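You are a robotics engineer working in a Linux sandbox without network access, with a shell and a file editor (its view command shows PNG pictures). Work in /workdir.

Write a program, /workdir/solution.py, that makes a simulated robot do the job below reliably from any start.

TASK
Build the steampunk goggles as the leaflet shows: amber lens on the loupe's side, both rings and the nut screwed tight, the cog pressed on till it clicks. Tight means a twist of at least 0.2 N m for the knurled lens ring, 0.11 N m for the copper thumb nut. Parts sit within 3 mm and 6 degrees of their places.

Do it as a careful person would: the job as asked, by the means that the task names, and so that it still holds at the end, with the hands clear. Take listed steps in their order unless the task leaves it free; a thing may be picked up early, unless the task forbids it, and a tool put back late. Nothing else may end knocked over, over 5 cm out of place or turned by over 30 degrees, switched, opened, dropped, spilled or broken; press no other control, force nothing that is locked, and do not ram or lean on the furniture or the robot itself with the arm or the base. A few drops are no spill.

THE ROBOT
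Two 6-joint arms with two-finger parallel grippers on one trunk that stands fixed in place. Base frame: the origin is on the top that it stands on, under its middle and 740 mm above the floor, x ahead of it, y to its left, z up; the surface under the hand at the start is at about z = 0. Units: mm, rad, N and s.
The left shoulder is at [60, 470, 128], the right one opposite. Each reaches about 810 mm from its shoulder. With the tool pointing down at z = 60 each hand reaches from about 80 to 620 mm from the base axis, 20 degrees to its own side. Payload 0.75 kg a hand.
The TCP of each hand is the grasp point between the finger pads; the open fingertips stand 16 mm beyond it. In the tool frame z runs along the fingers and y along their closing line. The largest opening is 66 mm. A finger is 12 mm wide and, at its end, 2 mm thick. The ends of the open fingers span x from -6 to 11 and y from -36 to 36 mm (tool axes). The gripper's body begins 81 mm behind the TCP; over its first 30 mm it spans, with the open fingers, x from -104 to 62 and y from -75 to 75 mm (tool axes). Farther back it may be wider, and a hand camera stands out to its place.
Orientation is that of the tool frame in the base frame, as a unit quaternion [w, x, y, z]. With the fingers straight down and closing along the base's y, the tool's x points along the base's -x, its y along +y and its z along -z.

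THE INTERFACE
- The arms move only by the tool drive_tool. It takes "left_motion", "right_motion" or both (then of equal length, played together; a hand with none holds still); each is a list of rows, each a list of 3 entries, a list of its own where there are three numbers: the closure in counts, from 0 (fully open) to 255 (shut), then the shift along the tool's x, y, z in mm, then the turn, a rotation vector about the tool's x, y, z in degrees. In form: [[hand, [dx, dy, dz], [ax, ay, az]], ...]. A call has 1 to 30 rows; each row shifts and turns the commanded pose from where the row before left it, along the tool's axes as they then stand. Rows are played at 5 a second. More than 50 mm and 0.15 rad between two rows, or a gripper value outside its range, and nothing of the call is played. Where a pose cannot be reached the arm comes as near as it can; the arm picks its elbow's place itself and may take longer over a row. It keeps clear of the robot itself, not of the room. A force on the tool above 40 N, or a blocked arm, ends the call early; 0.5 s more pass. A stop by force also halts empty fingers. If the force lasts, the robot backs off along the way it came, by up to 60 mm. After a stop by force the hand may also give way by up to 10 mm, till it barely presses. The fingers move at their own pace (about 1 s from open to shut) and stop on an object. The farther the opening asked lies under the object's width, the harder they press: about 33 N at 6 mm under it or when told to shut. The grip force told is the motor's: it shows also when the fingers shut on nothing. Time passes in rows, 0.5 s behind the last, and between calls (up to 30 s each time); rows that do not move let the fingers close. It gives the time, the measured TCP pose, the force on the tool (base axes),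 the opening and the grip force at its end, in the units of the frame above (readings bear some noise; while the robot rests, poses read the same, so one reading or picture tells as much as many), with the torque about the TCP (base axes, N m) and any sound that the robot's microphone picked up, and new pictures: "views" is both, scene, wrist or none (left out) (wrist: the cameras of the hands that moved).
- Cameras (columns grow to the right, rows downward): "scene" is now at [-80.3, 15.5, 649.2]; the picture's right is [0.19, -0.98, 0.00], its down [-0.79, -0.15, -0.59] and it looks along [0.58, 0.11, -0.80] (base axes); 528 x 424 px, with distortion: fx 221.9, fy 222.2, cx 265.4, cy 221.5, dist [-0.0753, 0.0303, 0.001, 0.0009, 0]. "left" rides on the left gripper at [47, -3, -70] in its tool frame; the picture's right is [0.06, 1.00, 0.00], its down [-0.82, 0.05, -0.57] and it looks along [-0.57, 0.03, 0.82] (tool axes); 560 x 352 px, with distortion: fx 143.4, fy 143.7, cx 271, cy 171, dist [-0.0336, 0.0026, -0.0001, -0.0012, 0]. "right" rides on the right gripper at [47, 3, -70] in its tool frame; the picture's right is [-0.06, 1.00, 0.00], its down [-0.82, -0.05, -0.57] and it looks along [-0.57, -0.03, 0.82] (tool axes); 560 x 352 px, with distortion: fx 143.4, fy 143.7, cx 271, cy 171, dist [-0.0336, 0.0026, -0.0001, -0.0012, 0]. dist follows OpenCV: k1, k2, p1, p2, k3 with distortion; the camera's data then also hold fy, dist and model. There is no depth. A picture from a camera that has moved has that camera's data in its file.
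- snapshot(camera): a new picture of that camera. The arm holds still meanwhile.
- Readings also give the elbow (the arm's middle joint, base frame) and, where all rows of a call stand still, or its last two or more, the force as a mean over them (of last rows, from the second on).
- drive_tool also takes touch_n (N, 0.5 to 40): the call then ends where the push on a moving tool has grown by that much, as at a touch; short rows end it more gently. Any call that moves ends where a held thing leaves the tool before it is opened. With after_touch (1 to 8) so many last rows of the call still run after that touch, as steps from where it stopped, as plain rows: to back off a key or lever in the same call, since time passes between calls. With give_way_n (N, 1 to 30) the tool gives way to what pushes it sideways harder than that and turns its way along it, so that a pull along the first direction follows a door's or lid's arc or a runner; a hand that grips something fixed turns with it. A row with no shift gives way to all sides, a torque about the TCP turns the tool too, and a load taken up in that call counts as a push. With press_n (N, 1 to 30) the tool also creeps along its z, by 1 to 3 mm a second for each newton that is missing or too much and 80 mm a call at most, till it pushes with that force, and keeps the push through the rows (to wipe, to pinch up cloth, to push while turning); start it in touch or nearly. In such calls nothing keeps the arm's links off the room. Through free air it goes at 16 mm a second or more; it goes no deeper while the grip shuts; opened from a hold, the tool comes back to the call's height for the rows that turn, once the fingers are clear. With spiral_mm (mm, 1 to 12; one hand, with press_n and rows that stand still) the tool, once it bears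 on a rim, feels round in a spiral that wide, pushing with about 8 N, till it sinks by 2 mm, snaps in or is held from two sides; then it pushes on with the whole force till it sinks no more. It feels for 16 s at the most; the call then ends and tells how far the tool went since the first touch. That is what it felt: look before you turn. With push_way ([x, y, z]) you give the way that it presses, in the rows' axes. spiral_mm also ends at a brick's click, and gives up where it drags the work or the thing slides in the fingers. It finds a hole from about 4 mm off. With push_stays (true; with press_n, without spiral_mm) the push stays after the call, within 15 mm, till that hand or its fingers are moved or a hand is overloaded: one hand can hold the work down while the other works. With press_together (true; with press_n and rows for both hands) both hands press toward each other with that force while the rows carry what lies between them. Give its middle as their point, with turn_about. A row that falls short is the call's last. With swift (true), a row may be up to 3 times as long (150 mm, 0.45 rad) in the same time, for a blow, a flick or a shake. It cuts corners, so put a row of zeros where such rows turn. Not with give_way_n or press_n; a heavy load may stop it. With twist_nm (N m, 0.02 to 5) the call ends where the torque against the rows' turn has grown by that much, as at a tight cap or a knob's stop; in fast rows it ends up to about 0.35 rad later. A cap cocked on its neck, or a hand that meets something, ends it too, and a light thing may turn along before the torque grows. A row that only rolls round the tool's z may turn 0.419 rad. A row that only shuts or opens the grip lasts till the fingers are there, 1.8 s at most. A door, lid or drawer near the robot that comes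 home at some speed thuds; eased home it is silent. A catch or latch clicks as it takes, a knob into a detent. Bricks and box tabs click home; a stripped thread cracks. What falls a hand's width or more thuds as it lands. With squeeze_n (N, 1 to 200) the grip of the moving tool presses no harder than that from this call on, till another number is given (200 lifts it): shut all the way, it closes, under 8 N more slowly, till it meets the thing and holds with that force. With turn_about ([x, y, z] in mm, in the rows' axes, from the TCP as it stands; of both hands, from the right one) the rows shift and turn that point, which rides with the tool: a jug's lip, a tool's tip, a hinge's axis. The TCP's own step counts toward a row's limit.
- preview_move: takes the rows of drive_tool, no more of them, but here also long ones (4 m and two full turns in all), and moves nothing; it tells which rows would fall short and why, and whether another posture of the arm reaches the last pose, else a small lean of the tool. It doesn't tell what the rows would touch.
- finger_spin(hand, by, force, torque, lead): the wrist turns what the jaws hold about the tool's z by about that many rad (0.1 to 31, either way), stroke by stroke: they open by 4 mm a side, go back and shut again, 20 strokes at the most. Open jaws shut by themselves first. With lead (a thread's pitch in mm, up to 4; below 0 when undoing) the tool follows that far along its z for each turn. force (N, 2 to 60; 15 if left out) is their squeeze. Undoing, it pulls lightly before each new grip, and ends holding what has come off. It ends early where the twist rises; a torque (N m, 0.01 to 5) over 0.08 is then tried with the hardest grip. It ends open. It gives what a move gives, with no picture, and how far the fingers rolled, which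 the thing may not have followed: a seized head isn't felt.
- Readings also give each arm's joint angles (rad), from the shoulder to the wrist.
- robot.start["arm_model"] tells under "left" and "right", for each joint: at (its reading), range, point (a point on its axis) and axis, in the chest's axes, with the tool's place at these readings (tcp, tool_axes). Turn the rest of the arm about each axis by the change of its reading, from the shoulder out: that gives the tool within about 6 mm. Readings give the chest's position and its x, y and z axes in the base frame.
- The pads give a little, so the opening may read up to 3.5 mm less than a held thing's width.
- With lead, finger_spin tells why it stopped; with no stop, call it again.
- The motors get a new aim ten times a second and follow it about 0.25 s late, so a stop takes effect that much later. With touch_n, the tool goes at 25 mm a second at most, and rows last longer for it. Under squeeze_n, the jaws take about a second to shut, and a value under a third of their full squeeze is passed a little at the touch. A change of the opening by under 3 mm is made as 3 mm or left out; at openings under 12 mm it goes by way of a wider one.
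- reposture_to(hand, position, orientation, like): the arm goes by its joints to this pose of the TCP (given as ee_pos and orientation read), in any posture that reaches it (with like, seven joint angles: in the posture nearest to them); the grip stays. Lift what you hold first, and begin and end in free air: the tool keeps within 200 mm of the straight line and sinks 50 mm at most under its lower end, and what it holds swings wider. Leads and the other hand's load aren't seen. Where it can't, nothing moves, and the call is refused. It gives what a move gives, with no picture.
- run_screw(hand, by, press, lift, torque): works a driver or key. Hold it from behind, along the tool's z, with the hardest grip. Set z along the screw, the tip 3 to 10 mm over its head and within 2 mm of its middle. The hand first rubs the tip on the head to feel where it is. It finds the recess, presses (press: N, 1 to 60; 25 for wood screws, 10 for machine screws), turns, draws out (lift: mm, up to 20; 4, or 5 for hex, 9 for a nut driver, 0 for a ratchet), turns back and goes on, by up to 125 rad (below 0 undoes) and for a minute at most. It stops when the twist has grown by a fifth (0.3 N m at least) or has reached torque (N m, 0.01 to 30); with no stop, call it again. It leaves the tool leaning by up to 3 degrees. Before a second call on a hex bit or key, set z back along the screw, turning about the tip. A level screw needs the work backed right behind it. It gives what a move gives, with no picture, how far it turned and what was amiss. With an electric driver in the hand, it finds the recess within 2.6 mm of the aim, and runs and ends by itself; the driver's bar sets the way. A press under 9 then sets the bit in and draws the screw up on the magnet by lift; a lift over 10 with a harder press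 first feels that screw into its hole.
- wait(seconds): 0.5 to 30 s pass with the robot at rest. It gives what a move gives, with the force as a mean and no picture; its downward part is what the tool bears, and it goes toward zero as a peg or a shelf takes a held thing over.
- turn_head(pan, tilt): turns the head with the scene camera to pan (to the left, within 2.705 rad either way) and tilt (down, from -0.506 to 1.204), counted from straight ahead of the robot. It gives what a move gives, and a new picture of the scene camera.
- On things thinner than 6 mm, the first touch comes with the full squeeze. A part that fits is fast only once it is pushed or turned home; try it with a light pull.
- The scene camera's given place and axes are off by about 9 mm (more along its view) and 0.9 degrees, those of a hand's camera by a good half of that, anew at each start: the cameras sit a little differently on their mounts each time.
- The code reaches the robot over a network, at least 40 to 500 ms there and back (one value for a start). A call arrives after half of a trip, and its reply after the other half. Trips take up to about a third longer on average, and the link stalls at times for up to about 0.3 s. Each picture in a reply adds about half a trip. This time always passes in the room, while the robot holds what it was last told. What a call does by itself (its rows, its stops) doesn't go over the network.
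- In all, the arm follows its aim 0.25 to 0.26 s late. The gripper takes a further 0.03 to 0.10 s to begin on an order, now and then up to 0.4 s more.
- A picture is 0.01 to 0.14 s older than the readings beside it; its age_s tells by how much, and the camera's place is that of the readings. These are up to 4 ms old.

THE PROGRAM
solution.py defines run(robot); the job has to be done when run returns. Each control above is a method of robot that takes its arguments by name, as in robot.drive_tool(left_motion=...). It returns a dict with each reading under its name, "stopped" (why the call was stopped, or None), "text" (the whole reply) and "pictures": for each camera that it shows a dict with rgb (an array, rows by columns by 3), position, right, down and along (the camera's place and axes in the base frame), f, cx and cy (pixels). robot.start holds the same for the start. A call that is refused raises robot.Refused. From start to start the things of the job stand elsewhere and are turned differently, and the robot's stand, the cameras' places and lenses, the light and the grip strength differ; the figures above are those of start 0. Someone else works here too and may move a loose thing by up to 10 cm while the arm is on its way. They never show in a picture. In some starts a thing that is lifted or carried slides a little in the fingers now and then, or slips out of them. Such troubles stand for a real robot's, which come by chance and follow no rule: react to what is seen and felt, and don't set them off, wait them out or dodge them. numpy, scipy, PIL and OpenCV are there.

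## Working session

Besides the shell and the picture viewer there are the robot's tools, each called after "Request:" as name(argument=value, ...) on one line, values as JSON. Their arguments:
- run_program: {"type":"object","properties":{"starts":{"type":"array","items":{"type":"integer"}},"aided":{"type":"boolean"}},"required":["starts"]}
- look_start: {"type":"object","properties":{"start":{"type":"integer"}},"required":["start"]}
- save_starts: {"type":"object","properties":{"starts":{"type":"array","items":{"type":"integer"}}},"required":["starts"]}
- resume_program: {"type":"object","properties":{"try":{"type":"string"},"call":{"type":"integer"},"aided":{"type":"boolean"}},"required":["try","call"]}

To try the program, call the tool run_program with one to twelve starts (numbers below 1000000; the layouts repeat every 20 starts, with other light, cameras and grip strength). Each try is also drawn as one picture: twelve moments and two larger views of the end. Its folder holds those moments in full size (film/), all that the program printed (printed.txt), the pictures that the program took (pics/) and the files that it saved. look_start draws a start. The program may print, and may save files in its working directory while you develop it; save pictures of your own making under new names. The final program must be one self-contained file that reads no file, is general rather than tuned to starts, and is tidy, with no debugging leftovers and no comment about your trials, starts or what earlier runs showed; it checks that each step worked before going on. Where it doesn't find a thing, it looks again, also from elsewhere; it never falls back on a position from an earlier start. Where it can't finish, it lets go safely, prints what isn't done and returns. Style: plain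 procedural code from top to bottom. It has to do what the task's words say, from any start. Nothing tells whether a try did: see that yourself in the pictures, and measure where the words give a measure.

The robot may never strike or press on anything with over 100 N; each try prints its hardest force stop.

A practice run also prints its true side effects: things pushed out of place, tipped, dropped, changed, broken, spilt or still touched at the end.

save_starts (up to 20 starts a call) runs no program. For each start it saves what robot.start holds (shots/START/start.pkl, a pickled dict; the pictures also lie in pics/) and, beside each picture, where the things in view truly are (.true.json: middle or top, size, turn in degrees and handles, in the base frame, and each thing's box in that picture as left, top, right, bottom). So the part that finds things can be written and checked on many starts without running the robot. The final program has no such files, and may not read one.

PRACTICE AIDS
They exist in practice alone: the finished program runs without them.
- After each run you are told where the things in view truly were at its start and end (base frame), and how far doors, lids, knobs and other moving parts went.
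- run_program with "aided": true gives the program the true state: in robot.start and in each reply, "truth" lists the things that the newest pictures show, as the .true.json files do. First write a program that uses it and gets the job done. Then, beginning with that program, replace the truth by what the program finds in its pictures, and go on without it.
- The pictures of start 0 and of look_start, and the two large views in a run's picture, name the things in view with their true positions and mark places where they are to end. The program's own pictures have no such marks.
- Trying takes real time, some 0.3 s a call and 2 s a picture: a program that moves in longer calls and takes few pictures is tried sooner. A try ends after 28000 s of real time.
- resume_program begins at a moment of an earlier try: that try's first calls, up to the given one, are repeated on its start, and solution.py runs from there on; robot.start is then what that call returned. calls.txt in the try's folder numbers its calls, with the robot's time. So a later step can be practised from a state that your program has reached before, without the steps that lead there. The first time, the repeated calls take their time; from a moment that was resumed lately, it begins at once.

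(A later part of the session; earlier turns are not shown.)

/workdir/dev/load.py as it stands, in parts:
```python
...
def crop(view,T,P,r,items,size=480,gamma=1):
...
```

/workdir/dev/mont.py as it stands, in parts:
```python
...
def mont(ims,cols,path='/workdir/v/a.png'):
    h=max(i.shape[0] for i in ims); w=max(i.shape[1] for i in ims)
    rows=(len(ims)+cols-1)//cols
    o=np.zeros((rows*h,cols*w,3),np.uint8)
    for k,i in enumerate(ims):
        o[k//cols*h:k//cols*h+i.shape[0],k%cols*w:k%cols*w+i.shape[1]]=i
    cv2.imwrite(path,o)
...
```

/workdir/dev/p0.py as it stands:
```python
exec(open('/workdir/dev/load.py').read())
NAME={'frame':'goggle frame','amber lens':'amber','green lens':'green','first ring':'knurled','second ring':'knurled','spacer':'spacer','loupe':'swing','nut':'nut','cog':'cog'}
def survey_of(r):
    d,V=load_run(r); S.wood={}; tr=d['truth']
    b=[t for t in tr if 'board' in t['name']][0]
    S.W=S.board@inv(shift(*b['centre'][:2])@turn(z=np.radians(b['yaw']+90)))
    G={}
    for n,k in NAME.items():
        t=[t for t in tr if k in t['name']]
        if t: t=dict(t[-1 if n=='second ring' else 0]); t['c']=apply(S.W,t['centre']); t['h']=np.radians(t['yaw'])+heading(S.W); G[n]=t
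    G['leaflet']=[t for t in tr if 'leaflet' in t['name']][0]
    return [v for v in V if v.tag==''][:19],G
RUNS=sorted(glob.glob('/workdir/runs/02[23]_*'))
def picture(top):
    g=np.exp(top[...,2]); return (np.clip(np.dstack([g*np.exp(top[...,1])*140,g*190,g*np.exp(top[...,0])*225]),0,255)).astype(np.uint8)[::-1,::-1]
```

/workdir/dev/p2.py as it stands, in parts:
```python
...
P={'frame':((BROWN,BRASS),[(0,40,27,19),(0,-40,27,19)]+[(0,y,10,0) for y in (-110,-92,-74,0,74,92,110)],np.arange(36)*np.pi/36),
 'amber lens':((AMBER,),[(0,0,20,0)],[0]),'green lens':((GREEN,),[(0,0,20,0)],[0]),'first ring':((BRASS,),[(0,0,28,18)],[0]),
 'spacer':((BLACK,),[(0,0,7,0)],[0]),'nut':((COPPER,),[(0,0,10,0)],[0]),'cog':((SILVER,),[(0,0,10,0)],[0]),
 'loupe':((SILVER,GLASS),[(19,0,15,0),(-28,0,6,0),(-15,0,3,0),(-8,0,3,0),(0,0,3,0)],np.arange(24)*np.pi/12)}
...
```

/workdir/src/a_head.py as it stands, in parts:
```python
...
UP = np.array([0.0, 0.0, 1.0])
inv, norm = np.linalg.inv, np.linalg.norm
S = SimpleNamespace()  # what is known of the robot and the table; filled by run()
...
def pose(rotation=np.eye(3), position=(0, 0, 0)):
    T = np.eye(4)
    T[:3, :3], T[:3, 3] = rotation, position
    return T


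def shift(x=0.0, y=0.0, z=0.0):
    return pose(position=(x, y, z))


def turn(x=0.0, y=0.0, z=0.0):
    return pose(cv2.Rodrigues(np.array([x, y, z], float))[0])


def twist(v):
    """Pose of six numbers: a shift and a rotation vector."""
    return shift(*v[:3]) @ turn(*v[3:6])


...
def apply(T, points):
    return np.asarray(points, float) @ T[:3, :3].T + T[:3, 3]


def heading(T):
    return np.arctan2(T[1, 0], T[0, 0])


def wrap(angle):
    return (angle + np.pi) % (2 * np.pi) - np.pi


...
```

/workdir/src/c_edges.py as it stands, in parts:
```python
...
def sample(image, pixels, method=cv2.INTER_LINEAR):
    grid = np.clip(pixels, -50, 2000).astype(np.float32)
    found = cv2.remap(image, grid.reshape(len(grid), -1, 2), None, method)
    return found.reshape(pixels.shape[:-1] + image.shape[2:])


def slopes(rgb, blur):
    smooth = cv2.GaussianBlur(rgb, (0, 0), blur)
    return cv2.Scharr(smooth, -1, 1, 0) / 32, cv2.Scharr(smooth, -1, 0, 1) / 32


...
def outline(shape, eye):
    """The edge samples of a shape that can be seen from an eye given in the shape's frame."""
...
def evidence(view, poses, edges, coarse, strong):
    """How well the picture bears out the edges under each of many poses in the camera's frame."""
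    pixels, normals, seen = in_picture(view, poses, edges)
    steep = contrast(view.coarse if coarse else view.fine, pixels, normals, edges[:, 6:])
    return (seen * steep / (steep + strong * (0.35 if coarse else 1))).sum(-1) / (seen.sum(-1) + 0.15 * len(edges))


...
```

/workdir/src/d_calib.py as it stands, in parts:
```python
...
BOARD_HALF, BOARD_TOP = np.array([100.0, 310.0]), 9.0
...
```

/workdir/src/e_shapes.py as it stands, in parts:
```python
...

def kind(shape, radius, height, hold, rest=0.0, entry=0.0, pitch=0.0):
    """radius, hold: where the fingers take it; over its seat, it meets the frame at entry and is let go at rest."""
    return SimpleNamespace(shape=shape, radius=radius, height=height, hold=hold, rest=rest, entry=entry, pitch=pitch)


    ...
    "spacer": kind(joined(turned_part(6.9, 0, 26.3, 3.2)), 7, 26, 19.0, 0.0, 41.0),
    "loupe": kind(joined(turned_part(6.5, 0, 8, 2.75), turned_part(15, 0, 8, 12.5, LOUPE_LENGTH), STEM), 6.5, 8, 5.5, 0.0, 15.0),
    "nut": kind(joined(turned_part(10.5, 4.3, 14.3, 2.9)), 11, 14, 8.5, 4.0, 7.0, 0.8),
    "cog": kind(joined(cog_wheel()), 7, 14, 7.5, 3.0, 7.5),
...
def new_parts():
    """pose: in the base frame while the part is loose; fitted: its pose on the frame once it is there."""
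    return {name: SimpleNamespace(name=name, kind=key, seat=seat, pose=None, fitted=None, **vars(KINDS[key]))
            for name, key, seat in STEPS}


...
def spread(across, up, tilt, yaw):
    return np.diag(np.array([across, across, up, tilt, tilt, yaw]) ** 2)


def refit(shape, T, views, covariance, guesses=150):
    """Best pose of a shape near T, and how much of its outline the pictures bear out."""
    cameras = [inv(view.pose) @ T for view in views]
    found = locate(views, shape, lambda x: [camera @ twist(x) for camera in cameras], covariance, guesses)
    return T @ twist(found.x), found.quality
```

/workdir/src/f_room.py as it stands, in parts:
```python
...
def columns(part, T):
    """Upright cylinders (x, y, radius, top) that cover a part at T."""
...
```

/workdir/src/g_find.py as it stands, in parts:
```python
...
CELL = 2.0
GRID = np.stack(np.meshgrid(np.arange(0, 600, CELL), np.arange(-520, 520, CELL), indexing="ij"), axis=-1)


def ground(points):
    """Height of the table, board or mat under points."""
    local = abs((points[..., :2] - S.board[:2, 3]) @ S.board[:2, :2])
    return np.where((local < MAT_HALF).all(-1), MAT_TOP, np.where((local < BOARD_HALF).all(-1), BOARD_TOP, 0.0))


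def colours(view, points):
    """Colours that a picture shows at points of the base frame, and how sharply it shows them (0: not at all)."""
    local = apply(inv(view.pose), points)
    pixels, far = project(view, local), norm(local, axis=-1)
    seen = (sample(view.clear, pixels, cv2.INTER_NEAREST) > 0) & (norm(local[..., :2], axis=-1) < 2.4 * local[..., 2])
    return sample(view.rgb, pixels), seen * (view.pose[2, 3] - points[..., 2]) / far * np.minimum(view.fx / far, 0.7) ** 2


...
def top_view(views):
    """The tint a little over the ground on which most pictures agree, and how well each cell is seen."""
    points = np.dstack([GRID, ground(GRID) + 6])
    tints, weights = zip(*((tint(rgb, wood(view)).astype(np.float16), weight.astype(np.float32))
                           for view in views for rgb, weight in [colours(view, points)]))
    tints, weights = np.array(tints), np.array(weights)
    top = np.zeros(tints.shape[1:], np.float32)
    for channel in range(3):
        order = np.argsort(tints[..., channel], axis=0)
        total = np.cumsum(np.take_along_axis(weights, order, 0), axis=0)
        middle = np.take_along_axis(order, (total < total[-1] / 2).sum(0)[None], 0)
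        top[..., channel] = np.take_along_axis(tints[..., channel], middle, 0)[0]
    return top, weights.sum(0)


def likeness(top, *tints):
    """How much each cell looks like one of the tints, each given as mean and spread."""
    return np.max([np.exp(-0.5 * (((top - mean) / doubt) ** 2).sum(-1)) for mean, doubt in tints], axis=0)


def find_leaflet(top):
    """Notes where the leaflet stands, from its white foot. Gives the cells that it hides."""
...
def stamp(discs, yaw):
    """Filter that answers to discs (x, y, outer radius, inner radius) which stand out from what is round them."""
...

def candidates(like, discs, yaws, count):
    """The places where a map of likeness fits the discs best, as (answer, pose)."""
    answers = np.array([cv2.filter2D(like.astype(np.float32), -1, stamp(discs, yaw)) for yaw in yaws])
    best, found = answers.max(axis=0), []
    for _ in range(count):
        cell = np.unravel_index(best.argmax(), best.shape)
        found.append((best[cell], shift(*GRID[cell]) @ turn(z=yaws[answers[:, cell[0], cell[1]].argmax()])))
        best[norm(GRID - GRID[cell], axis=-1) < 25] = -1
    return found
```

```bash
cd /workdir; cat >> src/g_find.py <<'E'


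def rested(part, T):
    """The pose T, raised or lowered till the part touches the ground."""
    points = apply(T, np.vstack([part.shape.edges[:, :3], [0, 0, 0], [0, 0, part.height]]))
    return shift(z=(ground(points) - points[:, 2]).max()) @ T


def postures(part, T):
    """The ways in which a part may lie with its middle near T: upright, over the board's edge, toppled or overturned."""
    turns = [np.eye(4)]
    if part.kind in ("spacer", "nut", "cog"):
        turns += [turn(z=yaw) @ turn(y=np.pi / 2) for yaw in np.arange(6 if part.kind == "spacer" else 12) * np.pi / 6]
    if part.kind in ("ring", "nut", "cog"):
        turns.append(turn(y=np.pi))
    local = apply(inv(S.board), T[:3, 3])
    for axis in (0, 1):
        if part.kind != "frame" and abs(abs(local[axis]) - BOARD_HALF[axis]) < max(part.radius, part.middle) + 8:
            across = T[:3, :3].T @ np.cross(UP, S.board[:3, axis] * np.sign(local[axis]))
            turns += [turn(*across * angle) for angle in (0.14, 0.26, 0.4, 0.58)]
    return [rested(part, T @ turned @ shift(-part.middle, 0, -part.height / 2)) for turned in turns]


def examine(part, T, views):
    """The pose of a part near T that the closest pictures bear out best, and how well."""
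    views = sorted(views, key=lambda view: -colours(view, T[None, None, :3, 3] + [0, 0, 15])[1][0, 0])[:6]
    jitter = [T @ twist(x) @ inv(T) for x in S.random.normal(size=(60, 6)) * [3.5, 3.5, 0, 0, 0, 0.05]]
    trials = []
    for posture in postures(part, T):
        poses = np.array(jitter) @ posture
        score = sum(evidence(view, inv(view.pose) @ poses, outline(part.shape, apply(inv(posture), view.pose[:3, 3])),
                             False, part.shape.strong) for view in views)
        trials.append((score.max(), poses[score.argmax()]))
    doubt = spread(2, 1.5, 0.01 if part.kind == "frame" else 0.07, 0.07)
    return max((refit(part.shape, start, views, doubt, 20, 1) for _, start in sorted(trials, key=lambda t: -t[0])[:3]),
               key=lambda found: found[1])
E
python3 - <<'E'
import re
p='/workdir/src/e_shapes.py'; s=open(p).read()
s=s.replace('''def refit(shape, T, views, covariance, guesses=150):''','''def refit(shape, T, views, covariance, guesses=150, refined=3):''').replace("covariance, guesses)\n    return T @","covariance, guesses, refined)\n    return T @")
s=s.replace('''def kind(shape, radius, height, hold, rest=0.0, entry=0.0, pitch=0.0):''','''def kind(shape, radius, height, hold, rest=0.0, entry=0.0, pitch=0.0, middle=0.0):''').replace("entry=entry, pitch=pitch)","entry=entry, pitch=pitch,\n                           middle=middle)").replace("6.5, 8, 5.5, 0.0, 15.0)","6.5, 8, 5.5, 0.0, 15.0, middle=28.0)")
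open(p,'w').write(s)
E
cat > dev/p3.py <<'E'
exec(open('/workdir/dev/p2.py').read().split('for n in range')[0])
import sys
RUNS=sorted(RUNS,key=lambda r:int(r.split('start')[-1]))
for n in map(int,sys.argv[1:]):
    V,G=survey_of(RUNS[n-100]); S.parts=new_parts(); S.frame=S.parts['frame']
    top,w,_,S.board=pickle.load(open(f'cache/top{n}.pkl','rb'))
    hid=find_leaflet(top)
    free=~cv2.dilate(hid.astype(np.uint8),np.ones((5,5))).astype(bool)&(norm(GRID,axis=-1)>60)&(norm(abs(GRID)-[60,470],axis=-1)>95)
    t0=time.time()
    for k,(tints,discs,yaws) in P.items():
        C=candidates(likeness(top,*tints)*free,discs,yaws,4 if 'ring' in k else 3); p=S.parts[k]
        if k=='frame': C=[(a,T@turn(z=y)) for a,T in C[:2] for y in (0,np.pi)]
        tr=[G[k]]+([G['second ring']] if 'ring' in k else []); out=[]
        for a,T in C:
            T2,q=examine(p,T,V); c=apply(T2,[p.middle,0,p.height/2]); t=min(tr,key=lambda t:norm(t['c']-c)); d=c-t['c']
            out.append(f"[{a:.2f} q{q:.2f}"+(f" d{d[0]:.1f},{d[1]:.1f},{d[2]:.1f} t{np.degrees(np.arccos(T2[2,2])):.0f}/{t['tilt']}"+(f" y{np.degrees(wrap(heading(T2)-t['h']-(k=='frame')*np.pi/2)):.0f}" if k in('frame','loupe') else '') if norm(d)<15 else '')+']')
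        print(n,k[:6],' '.join(out))
    print(round(time.time()-t0,1))
E
(python3 dev/p3.py 100 101 103 104 > /tmp/a.txt &  python3 dev/p3.py 108 113 114 117 >/tmp/b.txt; wait); cat /tmp/a.txt /tmp/b.txt
```

```text
100 frame [0.39 q0.48 d-0.9,-0.7,-0.8 t0/0 y1] [0.39 q0.39 d-0.9,-0.6,-0.8 t0/0 y-179] [0.26 q0.25] [0.26 q0.27]
100 amber  [0.45 q0.57 d-1.6,-0.6,-0.1 t22/22] [0.06 q0.23] [0.04 q0.37]
100 green  [0.82 q0.74 d0.4,-0.5,-0.4 t1/0] [0.05 q0.20] [0.02 q0.20]
100 first  [0.27 q0.61 d-2.4,-0.1,0.0 t11/12] [0.20 q0.42] [0.18 q0.72 d-1.5,-0.1,0.5 t1/0] [0.14 q0.19]
100 spacer [0.51 q0.32] [0.48 q0.65 d-0.3,0.4,0.5 t92/90] [0.45 q0.40]
100 nut [0.77 q0.69 d0.6,0.1,0.8 t2/0] [0.21 q0.33] [0.16 q0.34]
100 cog [0.56 q0.50 d0.1,-0.0,0.5 t2/0] [0.42 q0.45] [0.29 q0.18]
100 loupe [0.60 q0.61 d0.6,-0.5,0.1 t0/0 y1] [0.45 q0.43] [0.43 q0.31]
4.8
101 frame [0.37 q0.43 d-0.6,0.1,0.1 t1/1 y-180] [0.37 q0.50 d-0.5,0.1,0.0 t1/1 y0] [0.25 q0.14] [0.25 q0.12]
101 amber  [0.78 q0.66 d0.1,0.2,-0.4 t2/0] [0.12 q0.33] [0.09 q0.28]
101 green  [0.90 q0.65 d0.1,0.0,-0.1 t3/0] [0.05 q0.24 d-9.4,-6.7,7.8 t2/0] [0.02 q0.07]
101 first  [0.71 q0.57 d-0.2,0.5,-0.0 t13/12] [0.61 q0.61 d-0.2,0.2,0.3 t12/12] [0.23 q0.21] [0.19 q0.34]
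101 spacer [0.71 q0.66 d0.4,0.0,-0.1 t3/5] [0.41 q0.24] [0.39 q0.36]
101 nut [0.55 q0.56 d0.0,-4.9,-0.2 t92/90] [0.40 q0.37] [0.10 q0.38]
101 cog [0.36 q0.49 d-0.1,0.2,0.6 t0/0] [0.36 q0.28] [0.35 q0.36]
101 loupe [0.57 q0.61 d-0.4,0.0,0.6 t2/0 y0] [0.49 q0.35] [0.49 q0.40]
4.6
103 frame [0.38 q0.34 d0.4,-0.6,-0.3 t2/1 y-180] [0.38 q0.41 d0.4,-0.6,-0.4 t2/1 y0] [0.27 q0.11] [0.27 q0.10]
103 amber  [0.82 q0.71 d1.1,0.8,-0.4 t1/0] [0.21 q0.30] [0.11 q0.28]
103 green  [0.66 q0.71 d1.9,-0.7,0.4 t19/18] [0.03 q0.28 d-2.9,-2.0,2.5 t10/18] [0.03 q0.25 d7.5,5.4,-6.5 t4/18]
103 first  [0.61 q0.65 d2.0,0.8,-0.4 t12/12] [0.20 q0.81 d0.3,-0.3,0.3 t0/0] [0.19 q0.45] [0.18 q0.20]
103 spacer [0.74 q0.81 d-0.9,-0.4,0.8 t1/0] [0.53 q0.29] [0.49 q0.26]
103 nut [0.67 q0.62 d-0.3,-0.7,5.0 t178/0] [0.31 q0.33] [0.22 q0.40]
103 cog [0.59 q0.41 d-1.2,-0.5,-0.6 t11/0] [0.29 q0.44] [0.29 q0.69]
103 loupe [0.53 q0.63 d-0.1,-0.1,0.7 t3/3 y0] [0.41 q0.33] [0.38 q0.39]
4.2
104 frame [0.51 q0.41 d-0.0,0.4,-0.3 t0/0 y180] [0.51 q0.49 d-0.1,0.4,-0.3 t0/0 y-0] [0.31 q0.21] [0.31 q0.21]
104 amber  [0.72 q0.71 d-0.2,0.4,0.4 t4/2] [0.06 q0.27] [0.05 q0.19]
104 green  [0.80 q0.72 d-0.7,0.5,0.6 t3/0] [0.05 q0.11] [0.03 q0.20]
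104 first  [0.61 q0.71 d-0.3,0.2,0.8 t1/0] [0.35 q0.78 d-0.3,0.3,0.3 t0/0] [0.23 q0.34] [0.18 q0.55]
104 spacer [0.61 q0.76 d1.0,-0.2,0.3 t1/0] [0.48 q0.30] [0.48 q0.24]
104 nut [0.69 q0.64 d0.4,-0.6,0.1 t1/0] [0.18 q0.32] [0.14 q0.26]
104 cog [0.50 q0.43 d-0.1,-0.7,0.3 t2/0] [0.29 q0.43] [0.26 q0.59]
104 loupe [0.35 q0.56 d-0.1,-0.5,0.5 t10/9 y1] [0.25 q0.22] [0.25 q0.20]
3.4
108 frame [0.37 q0.47 d0.2,0.3,0.0 t1/1 y-0] [0.37 q0.40 d0.2,0.3,-0.0 t1/1 y180] [0.26 q0.26] [0.26 q0.26]
108 amber  [0.83 q0.74 d0.0,0.2,-0.3 t2/0] [0.10 q0.28] [0.08 q0.27]
108 green  [0.91 q0.67 d-0.0,-0.3,0.2 t2/0] [0.14 q0.64 d-0.3,-0.1,0.7 t4/0] [0.08 q0.17]
108 first  [0.72 q0.62 d-0.2,0.3,0.5 t11/11] [0.61 q0.64 d-0.1,0.3,0.5 t1/0] [0.19 q0.32] [0.18 q0.44]
108 spacer [0.70 q0.74 d-0.4,-0.8,0.8 t2/0] [0.40 q0.46] [0.38 q0.24]
108 nut [0.61 q0.64 d0.4,-2.8,-1.2 t3/0] [0.40 q0.39] [0.23 q0.34]
108 cog [0.62 q0.47 d0.1,0.3,1.2 t2/0] [0.42 q0.68] [0.27 q0.31]
108 loupe [0.34 q0.15] [0.34 q0.43 d0.4,-0.3,0.8 t36/33 y-1] [0.33 q0.11]
4.6
113 frame [0.40 q0.11] [0.40 q0.11] [0.38 q0.57 d0.0,0.0,-0.5 t0/0 y-0] [0.38 q0.51 d0.0,0.0,-0.6 t0/0 y180]
113 amber  [0.85 q0.73 d0.1,0.1,-0.0 t1/0] [0.13 q0.33] [0.11 q0.37]
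113 green  [0.93 q0.72 d0.1,-0.1,-0.3 t2/0] [0.08 q0.13] [0.04 q0.19]
113 first  [0.70 q0.46 d4.0,-6.4,1.7 t13/11] [0.64 q0.70 d-0.1,0.4,0.3 t12/12] [0.19 q0.14] [0.15 q0.10]
113 spacer [0.73 q0.73 d0.2,-0.1,0.6 t1/0] [0.45 q0.28] [0.44 q0.31]
113 nut [0.65 q0.71 d0.1,-0.0,5.0 t179/0] [0.04 q0.37] [0.02 q0.36]
113 cog [0.59 q0.17] [0.42 q0.15] [0.41 q0.45 d-0.8,0.2,-0.7 t1/3]
113 loupe [0.51 q0.56 d0.2,-0.2,0.2 t0/0 y0] [0.42 q0.12] [0.40 q0.33]
4.6
114 frame [0.37 q0.33 d-1.0,0.1,-0.6 t0/0 y-180] [0.37 q0.42 d-1.0,0.0,-0.7 t0/0 y0] [0.30 q0.07] [0.30 q0.07]
114 amber  [0.79 q0.64 d0.0,0.2,-0.1 t2/0] [0.15 q0.24] [0.05 q0.26]
114 green  [0.86 q0.68 d0.6,-0.1,-0.2 t3/0] [0.03 q0.58 d-0.6,-0.4,1.2 t6/0] [0.03 q0.16 d10.5,-4.4,-1.5 t6/0]
114 first  [0.65 q0.64 d-0.5,0.5,-0.2 t13/12] [0.51 q0.74 d0.0,0.1,0.4 t1/0] [0.24 q0.23] [0.23 q0.34]
114 spacer [0.71 q0.66 d-0.9,-0.2,1.5 t3/0] [0.44 q0.28] [0.42 q0.24]
114 nut [0.79 q0.68 d-0.3,-0.6,0.6 t2/0] [0.18 q0.36] [0.14 q0.37]
114 cog [0.36 q0.37 d1.7,-1.3,-0.1 t5/5] [0.28 q0.57] [0.24 q0.36]
114 loupe [0.29 q0.20] [0.28 q0.24] [0.28 q0.19]
3.9
117 frame [0.35 q0.50 d-0.3,0.0,-0.4 t1/1 y-0] [0.35 q0.41 d-0.3,0.1,-0.4 t1/1 y180] [0.25 q0.15] [0.25 q0.14]
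117 amber  [0.86 q0.73 d-0.2,0.3,-0.3 t2/0] [0.09 q0.32] [0.07 q0.29]
117 green  [0.89 q0.71 d-0.2,-0.0,-0.2 t2/0] [0.05 q0.24] [0.03 q0.18]
117 first  [0.61 q0.72 d0.1,-0.1,0.7 t13/13] [0.17 q0.38] [0.15 q0.32] [0.15 q0.23]
117 spacer [0.71 q0.71 d0.2,-0.4,1.0 t2/0] [0.46 q0.33] [0.43 q0.29]
117 nut [0.86 q0.68 d-0.1,-0.2,0.6 t1/0] [0.17 q0.38] [0.15 q0.31]
117 cog [0.69 q0.26] [0.62 q0.46 d-0.1,0.0,0.5 t1/0] [0.43 q0.26]
117 loupe [0.68 q0.62 d0.4,-0.4,0.5 t0/0 y-1] [0.56 q0.39] [0.49 q0.38]
3.4
```

```bash
cd /workdir; cat > dev/p4.py <<'E'
exec(open('/workdir/dev/p0.py').read())
RUNS=sorted(RUNS,key=lambda r:int(r.split('start')[-1])); ims=[]
for n,k in ((101,'nut'),(116,'nut'),(115,'nut'),(116,'cog'),(114,'cog')):
    V,G=survey_of(RUNS[n-100]); c=G[k]['c']; print(G[k])
    V=sorted(V,key=lambda v:norm(v.pose[:3,3]-c)+1000*(colours(v,c[None,None])[1][0,0]==0))[:5]
    ims+=[crop(v,np.eye(4),c,24,[],300,.8) for v in V]
mont(ims,5)
E
python3 dev/p4.py
```

```text
{'name': 'copper thumb nut', 'centre': [266.0, -350.0, 11.0], 'size': [22.0, 22.0, 14.0], 'yaw': -7.0, 'tilt': 90, 'foot_top_z': [-3.0, 24.0], 'c': array([ 272.86, -339.96,   11.  ]), 'h': np.float64(-0.11706247756205107)}
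{'name': 'copper thumb nut', 'centre': [296.0, -347.0, 11.0], 'size': [22.0, 22.0, 14.0], 'yaw': 2.0, 'tilt': 90, 'foot_top_z': [-3.0, 24.0], 'c': array([ 294.73, -349.09,   11.  ]), 'h': np.float64(0.0332743002041618)}
{'name': 'copper thumb nut', 'centre': [230.0, -233.0, 16.0], 'size': [22.0, 22.0, 14.0], 'yaw': 41.0, 'tilt': 0, 'foot_top_z': [9.0, 23.0], 'c': array([ 226.64, -223.14,   16.  ]), 'h': np.float64(0.7325138456008617)}
{'name': 'silver brow cog', 'centre': [110.0, -239.0, 11.0], 'size': [22.0, 21.0, 14.0], 'yaw': -130.0, 'tilt': 29, 'foot_top_z': [-2.0, 25.0], 'c': array([ 108.91, -240.78,   11.  ]), 'h': np.float64(-2.270560312428353)}
{'name': 'silver brow cog', 'centre': [211.0, -64.0, 17.0], 'size': [22.0, 21.0, 14.0], 'yaw': -97.0, 'tilt': 5, 'foot_top_z': [9.0, 25.0], 'c': array([211.8 , -55.79,  17.  ]), 'h': np.float64(-1.6844077755948383)}
```

View /workdir/v/a.png

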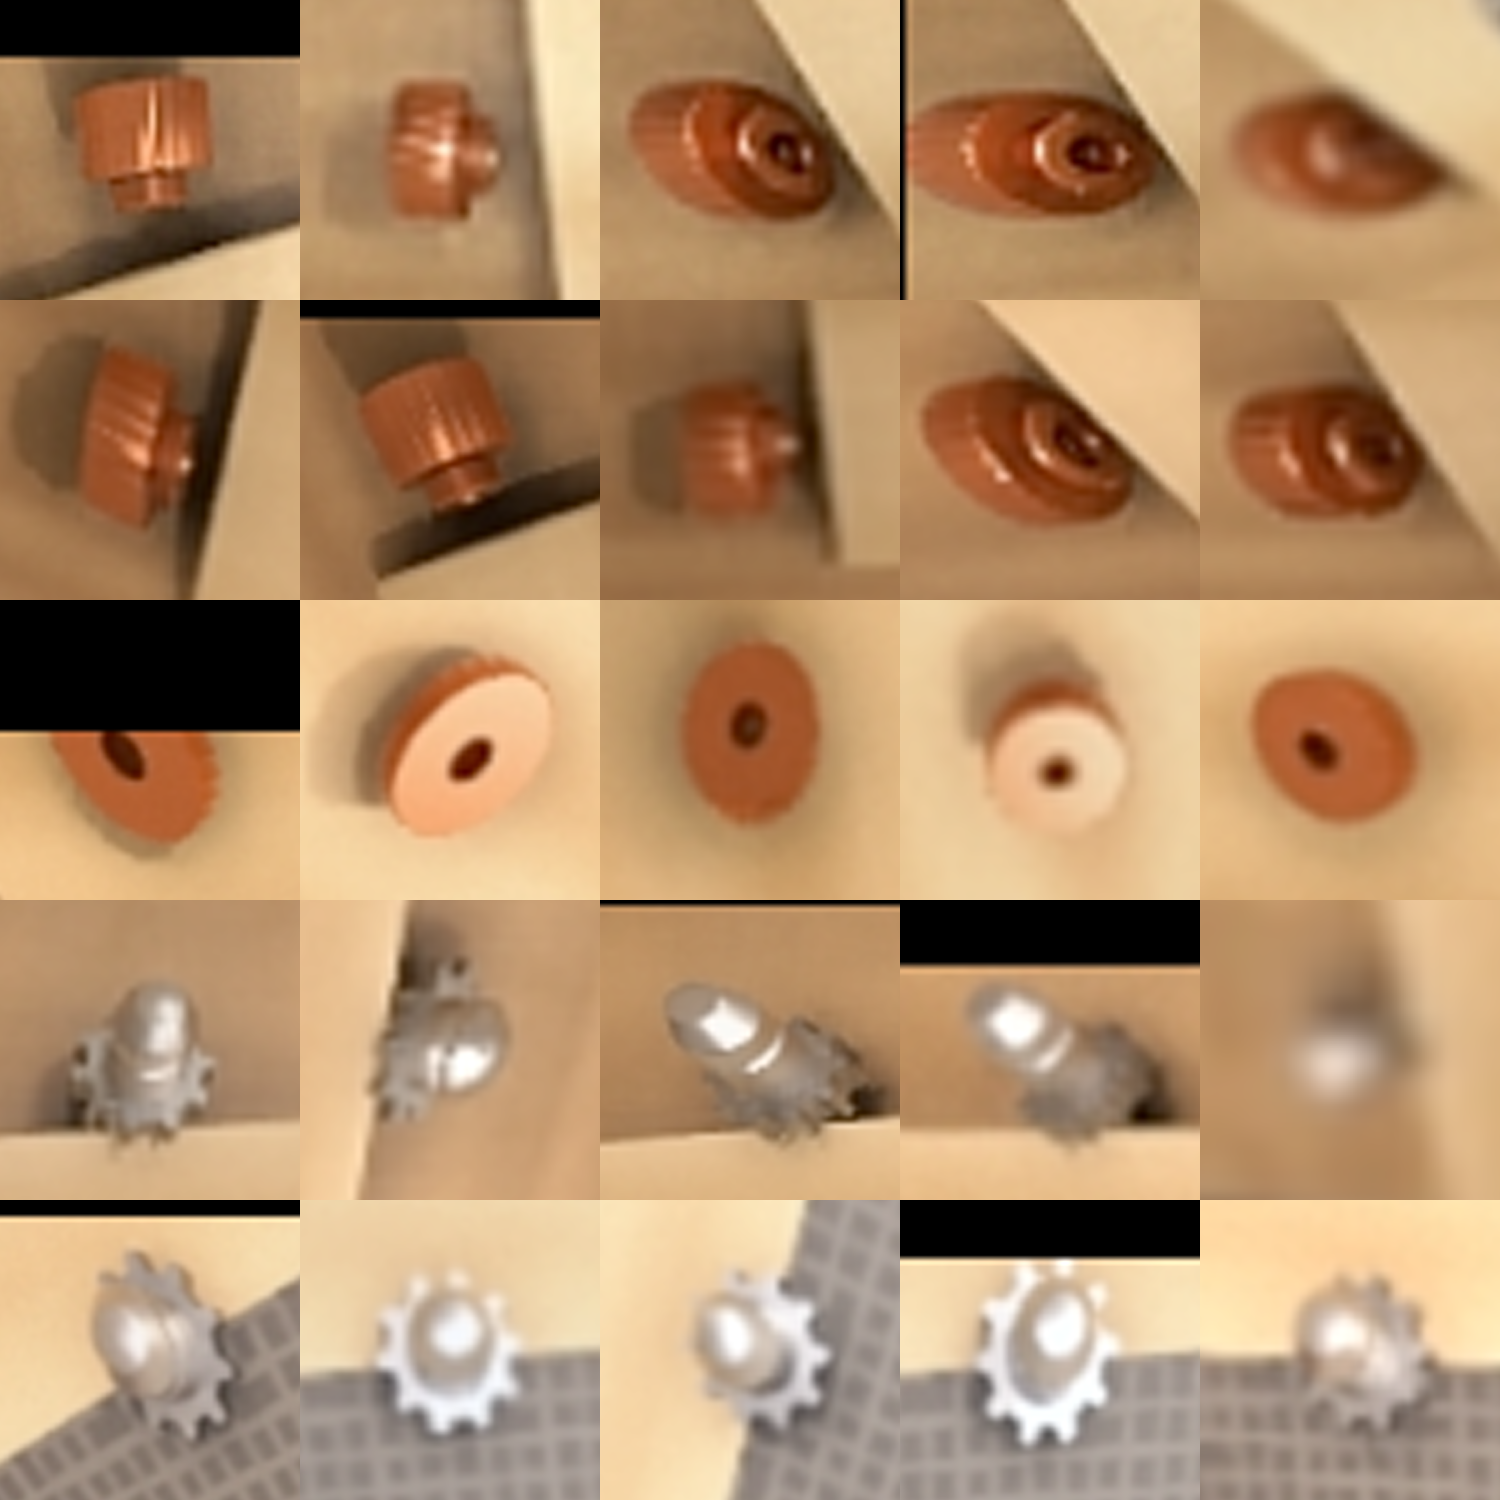

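```bash
cd /workdir; sed -i 's/"nut": kind(joined(turned_part(10.5, 4.3, 14.3, 2.9)),/"nut": kind(joined(turned_part(10.5, 4.3, 14.3, 2.9), turned_part(6, 0, 4.3, 2.9)),/' src/e_shapes.py
cat > dev/p5.py <<'E'
exec(open('/workdir/dev/p2.py').read().split('for n in range')[0])
RUNS=sorted(RUNS,key=lambda r:int(r.split('start')[-1]))
ims=[]
for n in range(100,120):
    top,w,G,S.board=pickle.load(open(f'cache/top{n}.pkl','rb'))
    pic=np.pad(picture(top)[::-1,::-1],((30,30),(30,30),(0,0)))
    for k in ('first ring','second ring','loupe','cog'):
        i,j=int(G[k]['c'][0]/2)+30,int((G[k]['c'][1]+520)/2)+30
        ims.append(up(pic[i-22:i+22,j-22:j+22],3))
mont(ims,12)
E
python3 dev/p5.py
```

```text
(no output)
```

View /workdir/v/a.png

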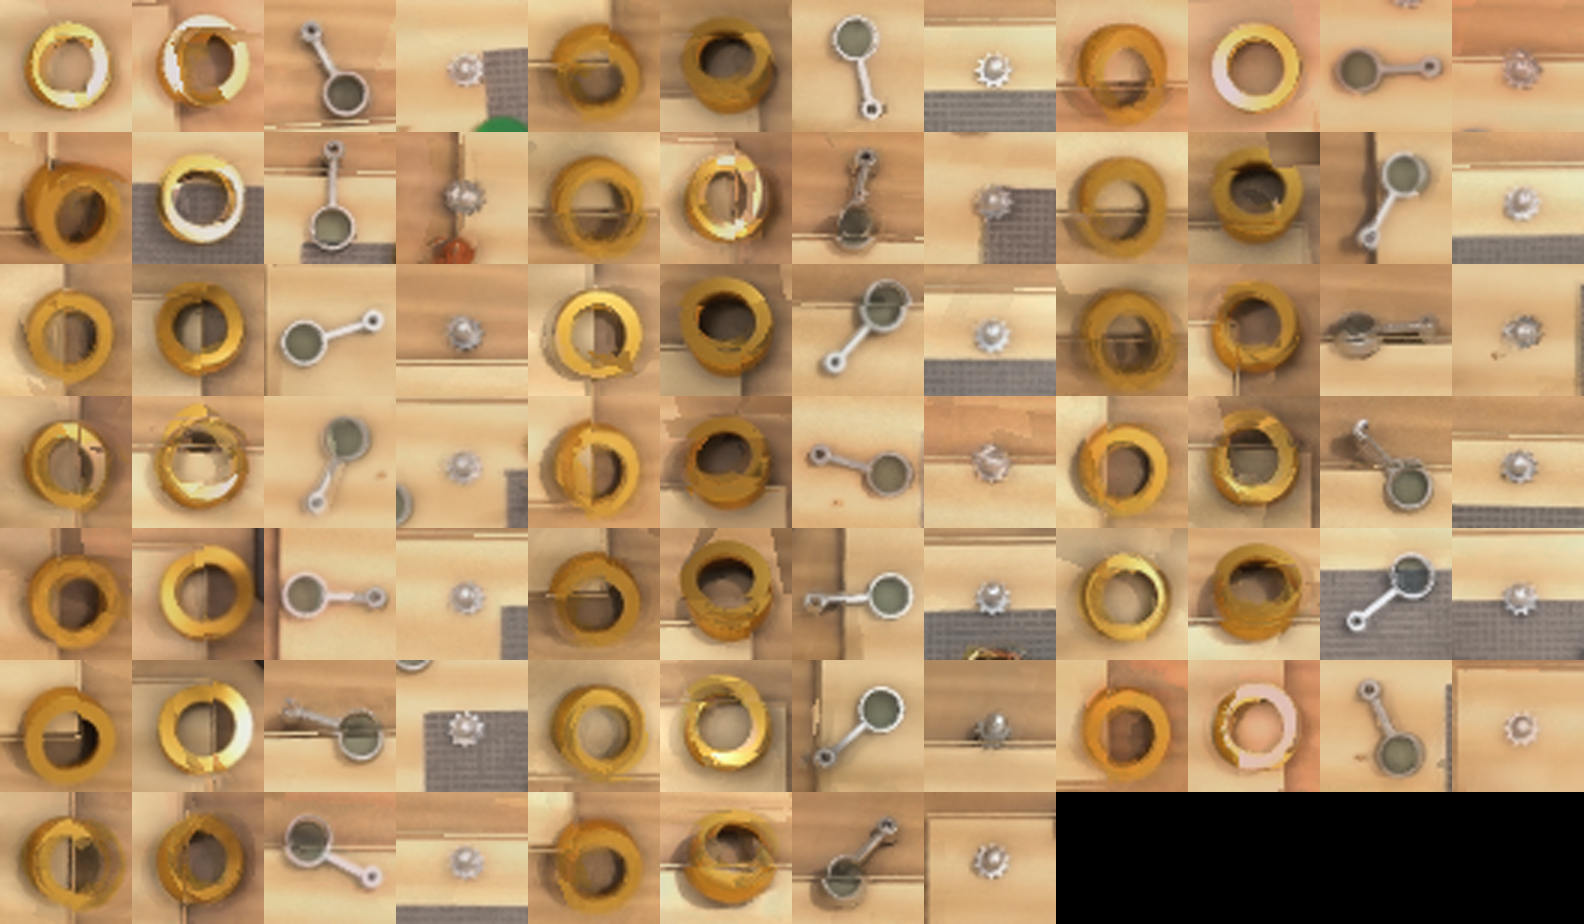

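```bash
cd /workdir; python3 - <<'E'
p='/workdir/src/g_find.py'; s=open(p).read()
i=s.index('def examine')
s=s[:i]+'''def examine(part, T, views):
    """The pose of a part near T that the closest pictures bear out best, and how well."""
    views = sorted(views, key=lambda view: -colours(view, T[None, None, :3, 3] + [0, 0, 15])[1][0, 0])[:6]
    jitter = np.array([T @ twist(x) @ inv(T) for x in S.random.normal(size=(120, 6)) * [4, 4, 0, 0, 0, 0.07]])
    trials, found = [], []
    for posture in postures(part, T):
        poses = jitter @ posture
        score = sum(evidence(view, inv(view.pose) @ poses, outline(part.shape, apply(inv(posture), view.pose[:3, 3])),
                             False, part.shape.strong) for view in views)
        trials.append((score.max(), poses[score.argmax()]))
    for _, start in sorted(trials, key=lambda trial: -trial[0])[:4]:
        T, quality = refit(part.shape, start, views, spread(2, 1.5, 0.01 if part.kind == "frame" else 0.07, 0.07), 20, 1)
        afloat = abs(rested(part, T)[2, 3] - T[2, 3])
        found.append((T, quality - 0.03 * np.clip(afloat - 2, 0, 4) - 0.015 * np.arccos(T[2, 2])))
    return max(found, key=lambda trial: trial[1])


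def levelled(part, T):
    """T, or the upright pose near it where the part stands on level ground."""
    flat = rested(part, shift(*apply(T, [part.middle, 0, part.height / 2])) @ turn(z=heading(T)) @ shift(-part.middle))
    rim = apply(flat, part.shape.edges[:, :3])
    doubt = 0.25 if part.kind == "cog" and np.ptp(ground(rim)) == 0 else 0.07
    return flat if T[2, 2] > np.cos(doubt) and abs(flat[2, 3] - T[2, 3]) < 3 else T


def find_parts(views):
    """Looks in the pictures for the leaflet, the frame and all parts that are not on it or in a hand."""
    top = top_view(views)
    free = ~find_leaflet(top) & (norm(GRID, axis=-1) > 60) & (norm(abs(GRID) - [60, 470], axis=-1) > 95)
    steep = np.sqrt(sum((slope ** 2).sum(-1) for slope in slopes(top, 0.6)))
    busy = steep / (steep + 0.08)
    for name, tints, discs, yaws in LOOKS:
        part = S.parts[name]
        if part.fitted is not None or any(arm.holding is part for arm in S.arm.values()):
            continue
        part.pose, best = None, 0
        like = likeness(top, *tints)
        places = candidates(like, free, discs, yaws, 3) + candidates(like + 2 * busy, free, discs, yaws, 2)
        for k, place in enumerate(places):
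            if all(norm(place - other) > 4 for other in places[:k]):
                for T in [place, place @ turn(z=np.pi)][:1 + (part is S.frame)]:
                    T, quality = examine(part, T, views)
                    merit = quality + 0.3 * coloured(like, discs, T @ shift(part.middle, 0, part.height / 2))
                    say('   ', name, T[:3, 3], round(quality, 2), round(merit - quality, 2))  # DEBUG
                    if merit > max(best, part.least):
                        part.pose, best = levelled(part, T), merit
        if part.pose is not None:
            for x, y, radius, _ in columns(part, part.pose):
                free &= norm(GRID - [x, y], axis=-1) > radius + 4
'''
s=s.replace('''def candidates(like, discs, yaws, count):
    """The places where a map of likeness fits the discs best, as (answer, pose)."""
    answers = np.array([cv2.filter2D(like.astype(np.float32), -1, stamp(discs, yaw)) for yaw in yaws])
    best, found = answers.max(axis=0), []''','''def coloured(like, discs, T):
    """How much more the discs at T have of a likeness than what is round them."""
    return float(sample(cv2.filter2D(like.astype(np.float32), -1, stamp(discs, heading(T))),
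                        (T[None, None, 1::-1, 3] - GRID[0, 0, ::-1]) / CELL)[0, 0])


def candidates(like, free, discs, yaws, count):
    """The places where a map of likeness fits the discs best."""
    like = np.where(free, like, np.median(like)).astype(np.float32)
    answers = np.array([cv2.filter2D(like, -1, stamp(discs, yaw)) for yaw in np.arange(yaws) * 2 * np.pi / yaws])
    best, found = answers.max(axis=0) * free, []''')
s=s.replace("found.append((best[cell], shift(*GRID[cell]) @ turn(z=yaws[answers[:, cell[0], cell[1]].argmax()])))","found.append(shift(*GRID[cell]) @ turn(z=answers[:, cell[0], cell[1]].argmax() * 2 * np.pi / yaws))")
s=s.replace("    return top, weights.sum(0)","    return top").replace("on which most pictures agree, and how well each cell is seen.","on which most pictures agree.")
s=s.replace('''def ground(points):''','''# Tints (see tint) with their spreads.
AMBER, GREEN = ((0.42, -1.03, -0.51), (0.15, 0.25, 0.35)), ((-0.86, -0.33, -0.32), (0.3, 0.2, 0.35))
BRASS, BROWN = ((0.15, -0.6, -0.45), (0.15, 0.25, 0.55)), ((0.3, -0.15, -1.3), (0.2, 0.35, 0.45))
BLACK, COPPER = ((0.08, 0.09, -1.6), (0.2, 0.2, 0.45)), ((0.54, -0.34, -0.96), (0.13, 0.15, 0.3))
SILVER, GLASS = ((-0.07, 0.2, -0.15), (0.1, 0.1, 0.25)), ((-0.09, 0.08, -0.6), (0.1, 0.1, 0.25))
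# The parts from above, in the order of the search: tints, discs (x, y, outer and inner radius), headings to try.
LOOKS = (
    ("frame", (BROWN, BRASS), [(0, 40, 27, 19), (0, -40, 27, 19)] + [(0, y, 10, 0) for y in (-110, -92, -74, 0, 74, 92, 110)], 72),
    ("amber lens", (AMBER,), [(0, 0, 20, 0)], 1),
    ("green lens", (GREEN,), [(0, 0, 20, 0)], 1),
    ("first ring", (BRASS,), [(0, 0, 28, 18)], 1),
    ("second ring", (BRASS,), [(0, 0, 28, 18)], 1),
    ("nut", (COPPER,), [(0, 0, 10, 0)], 1),
    ("loupe", (SILVER, GLASS), [(19, 0, 15, 0), (-28, 0, 6, 0), (-15, 0, 3, 0), (-8, 0, 3, 0), (0, 0, 3, 0)], 36),
    ("spacer", (BLACK,), [(0, 0, 7, 0)], 1),
    ("cog", (SILVER,), [(0, 0, 10, 0)], 1),
)


def ground(points):''')
s=s.replace('indexing="ij"), axis=-1)\n\n\n# Tints','indexing="ij"), axis=-1)\n# Tints')
s=s.replace("max(best, part.least)","max(best, 0.42)")
open(p,'w').write(s)
E
cat > dev/p6.py <<'E'
exec(open('/workdir/dev/p0.py').read())
import sys
RUNS=sorted(RUNS,key=lambda r:int(r.split('start')[-1]))
for n in map(int,sys.argv[1:]):
    V,G=survey_of(RUNS[n-100]); S.parts=new_parts(); S.frame=S.parts['frame']; L={}
    def say(_,name,p,q,c): L.setdefault(name,[]).append((q+c,q,p))
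    t0=time.time(); find_parts(V); out=[]
    for k,p in S.parts.items():
        if p.pose is None: out.append(k+' NONE'); continue
        T=p.pose; c=apply(T,[p.middle,0,p.height/2]); t=min([G[k]]+([G['first ring'],G['second ring']] if 'ring' in k else []),key=lambda t:norm(t['c']-c)); d=c-t['c']
        others=[m for m,q,x in L[k] if norm(x-T[:3,3])>25 and not('ring' in k and min(norm(x-G[r]['c']) for r in('first ring','second ring'))<15)]
        bad=norm(d[:2])>2.5 or abs(d[2])>1.6 or abs(np.degrees(np.arccos(T[2,2]))-t['tilt'])>4.5 or (k in('frame','loupe') and abs(wrap(heading(T)-t['h']-(k=='frame')*np.pi/2))>.05)
        out.append(f"{k[:3]} {max(L[k],key=lambda l:l[0])[0]:.2f}/{max(others,default=0):.2f}"+(f" **d{d} t{np.degrees(np.arccos(T[2,2])):.0f}/{t['tilt']}**" if bad else ''))
    print(n,' '.join(out),round(time.time()-t0,1),flush=True)
E
(python3 dev/p6.py $(seq 100 109) > /tmp/a.txt &  python3 dev/p6.py $(seq 110 119) >/tmp/b.txt; wait); cat /tmp/a.txt /tmp/b.txt
```

```text
100 fra 0.60/0.34 amb 0.69/0.33 gre 0.98/0.19 fir 0.75/0.16 sec 0.68/0.15 spa 0.72/0.37 lou 0.79/0.58 nut 0.91/0.37 cog 0.67/0.42 11.6
101 fra 0.61/0.16 amb 0.89/0.36 gre 0.92/0.23 fir 0.75/0.14 sec 0.71/0.16 spa 0.87/0.44 **d[0.36 0.03 0.  ] t0/5** lou 0.76/0.51 nut 0.65/0.30 **d[-0.04 -4.91 -0.19] t92/90** cog 0.60/0.41 12.4
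102 fra 0.68/0.32 amb 0.93/0.35 gre 0.93/0.23 fir 0.87/0.13 sec 0.82/0.11 spa 0.91/0.36 lou 0.64/0.37 nut 0.81/0.34 cog 0.48/0.34 10.4
103 fra 0.53/0.14 amb 0.95/0.32 gre 0.91/0.21 fir 0.85/0.20 sec 0.70/0.20 spa 1.04/0.37 lou 0.79/0.51 nut 0.80/0.36 cog 0.76/0.59 **d[-194.36  232.71   -3.75] t80/0** 13.4
104 fra 0.64/0.30 amb 0.92/0.27 gre 0.96/0.23 fir 0.88/0.13 sec 0.83/0.17 spa 0.93/0.42 lou 0.66/0.25 nut 0.81/0.37 cog 0.58/0.50 12.6
105 fra 0.60/0.28 amb 0.73/0.32 gre 0.84/0.25 fir 0.78/0.10 sec 0.58/0.13 spa 0.75/0.28 lou 0.64/0.47 nut 0.84/0.36 cog 0.62/0.50 **d[ 19.2  -27.89   4.2 ] t78/0** 11.9
106 fra 0.59/0.20 amb 0.92/0.26 gre 0.96/0.24 fir 0.84/0.13 sec 0.77/0.22 spa 0.97/0.45 lou 0.78/0.62 nut 0.81/0.33 cog 0.69/0.68 **d[-124.06  184.44    4.68] t85/0** 12.1
107 fra 0.47/0.22 amb 0.68/0.32 gre 0.99/0.24 fir 0.77/0.00 sec 0.61/0.13 spa 0.96/0.38 lou 0.63/0.46 nut 0.76/0.31 cog 0.47/0.32 14.0
108 fra 0.58/0.34 amb 0.98/0.31 gre 0.94/0.00 fir 0.79/0.12 sec 0.76/0.13 spa 0.93/0.43 lou 0.53/0.22 nut 0.82/0.33 **d[ 0.37 -2.68  0.  ] t0/0** cog 0.76/0.59 **d[-150.54  241.7    -3.64] t80/0** 13.2
109 fra 0.49/0.27 amb 0.92/0.27 gre 0.91/0.15 **d[ 0.13  0.63 -1.39] t7/1** fir 0.90/0.11 sec 0.80/0.16 spa 0.66/0.28 lou 0.66/0.42 nut 0.63/0.33 cog 0.57/0.30 10.8
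110 fra 0.63/0.32 amb 0.90/0.36 gre 0.92/0.12 fir 0.87/0.16 sec 0.81/0.13 spa 0.91/0.39 lou 0.78/0.46 nut 0.79/0.31 cog 0.59/0.37 11.0
111 fra 0.62/0.30 amb 0.92/0.32 gre 0.92/0.23 fir 0.85/0.11 sec 0.84/0.19 spa 0.97/0.38 lou 0.76/0.52 nut 0.76/0.30 cog 0.63/0.37 11.6
112 fra 0.56/0.35 amb 0.80/0.28 gre 0.87/0.15 fir 0.76/0.18 sec 0.72/0.23 spa 0.80/0.34 lou 0.67/0.51 nut 0.81/0.32 cog 0.54/0.43 11.9
113 fra 0.69/0.35 amb 0.97/0.38 gre 1.00/0.10 fir 0.84/0.14 sec 0.61/0.15 spa 0.94/0.36 lou 0.71/0.44 nut 0.89/0.31 cog 0.57/0.26 11.4
114 fra 0.53/0.13 amb 0.88/0.27 gre 0.94/0.16 fir 0.88/0.16 sec 0.78/0.17 spa 0.87/0.39 loupe NONE nut 0.88/0.37 cog 0.54/0.51 **d[ 5.41 38.07 -1.12] t103/5** 12.5
115 fra 0.61/0.40 amb 0.92/0.32 gre 0.87/0.15 fir 0.75/0.19 sec 0.66/0.18 spa 0.91/0.39 lou 0.79/0.59 nut 0.88/0.33 cog 0.59/0.48 13.4
116 fra 0.59/0.29 amb 0.94/0.27 gre 0.82/0.27 fir 0.86/0.14 sec 0.79/0.18 spa 0.91/0.29 lou 0.72/0.50 nut 0.60/0.30 cog 0.62/0.54 **d[ 61.81 326.97   7.36] t104/29** 12.3
117 fra 0.60/0.30 amb 0.98/0.33 gre 0.97/0.23 fir 0.85/0.00 sec 0.70/0.15 spa 0.91/0.39 lou 0.83/0.54 nut 0.92/0.29 cog 0.64/0.28 12.6
118 fra 0.51/0.21 amb 0.94/0.30 gre 0.89/0.30 fir 0.91/0.14 sec 0.84/0.17 spa 0.78/0.40 lou 0.64/0.53 nut 0.59/0.34 cog 0.54/0.27 14.0
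119 fra 0.60/0.37 amb 0.94/0.36 gre 0.83/0.19 fir 0.80/0.00 sec 0.77/0.13 spa 0.78/0.28 lou 0.67/0.46 nut 0.76/0.30 **d[ 0.55 -0.2  -0.1 ] t16/21** cog 0.78/0.60 **d[-100.19  285.73   -3.81] t80/0** 13.2
```

```bash
cd /workdir; cat > dev/p7.py <<'E'
exec(open('/workdir/dev/p0.py').read())
RUNS=sorted(RUNS,key=lambda r:int(r.split('start')[-1])); ims=[]
for n in (101,116):
    V,G=survey_of(RUNS[n-100]); c=G['nut']['c']; S.parts=new_parts(); p=S.parts['nut']
    W=sorted(V, key=lambda view: -colours(view, c[None,None])[1][0, 0])[:6]
    for s in (1,-1):
        T=shift(*c)@shift(y=-2.3*0)@turn(z=G['nut']['h']+s*np.pi/2)@turn(y=np.pi/2)@shift(z=-7)
        if s==1: T=T@shift(z=-4.6)
        T,q=refit(p.shape,T,W,spread(2,1.5,.07,.07),100); print(n,s,q,apply(T,[0,0,7])-c,T[:3,2])
        ims+=[crop(v,np.eye(4),c,24,[(p.shape,T)],260,.8) for v in W]
mont(ims,6)
E
python3 dev/p7.py
```

```text
101 1 0.5283795184474437 [-0.04 -4.91 -0.17] [ 0.13  0.99 -0.04]
101 -1 0.5094907046275474 [ 0.54 -0.33 -0.47] [-0.12 -0.99  0.03]
116 1 0.5099627176397826 [ 0.11 -6.42  0.33] [-0.    0.99 -0.11]
116 -1 0.49342800838076406 [-0.1  -0.72  0.17] [ 0.03 -1.    0.02]
```

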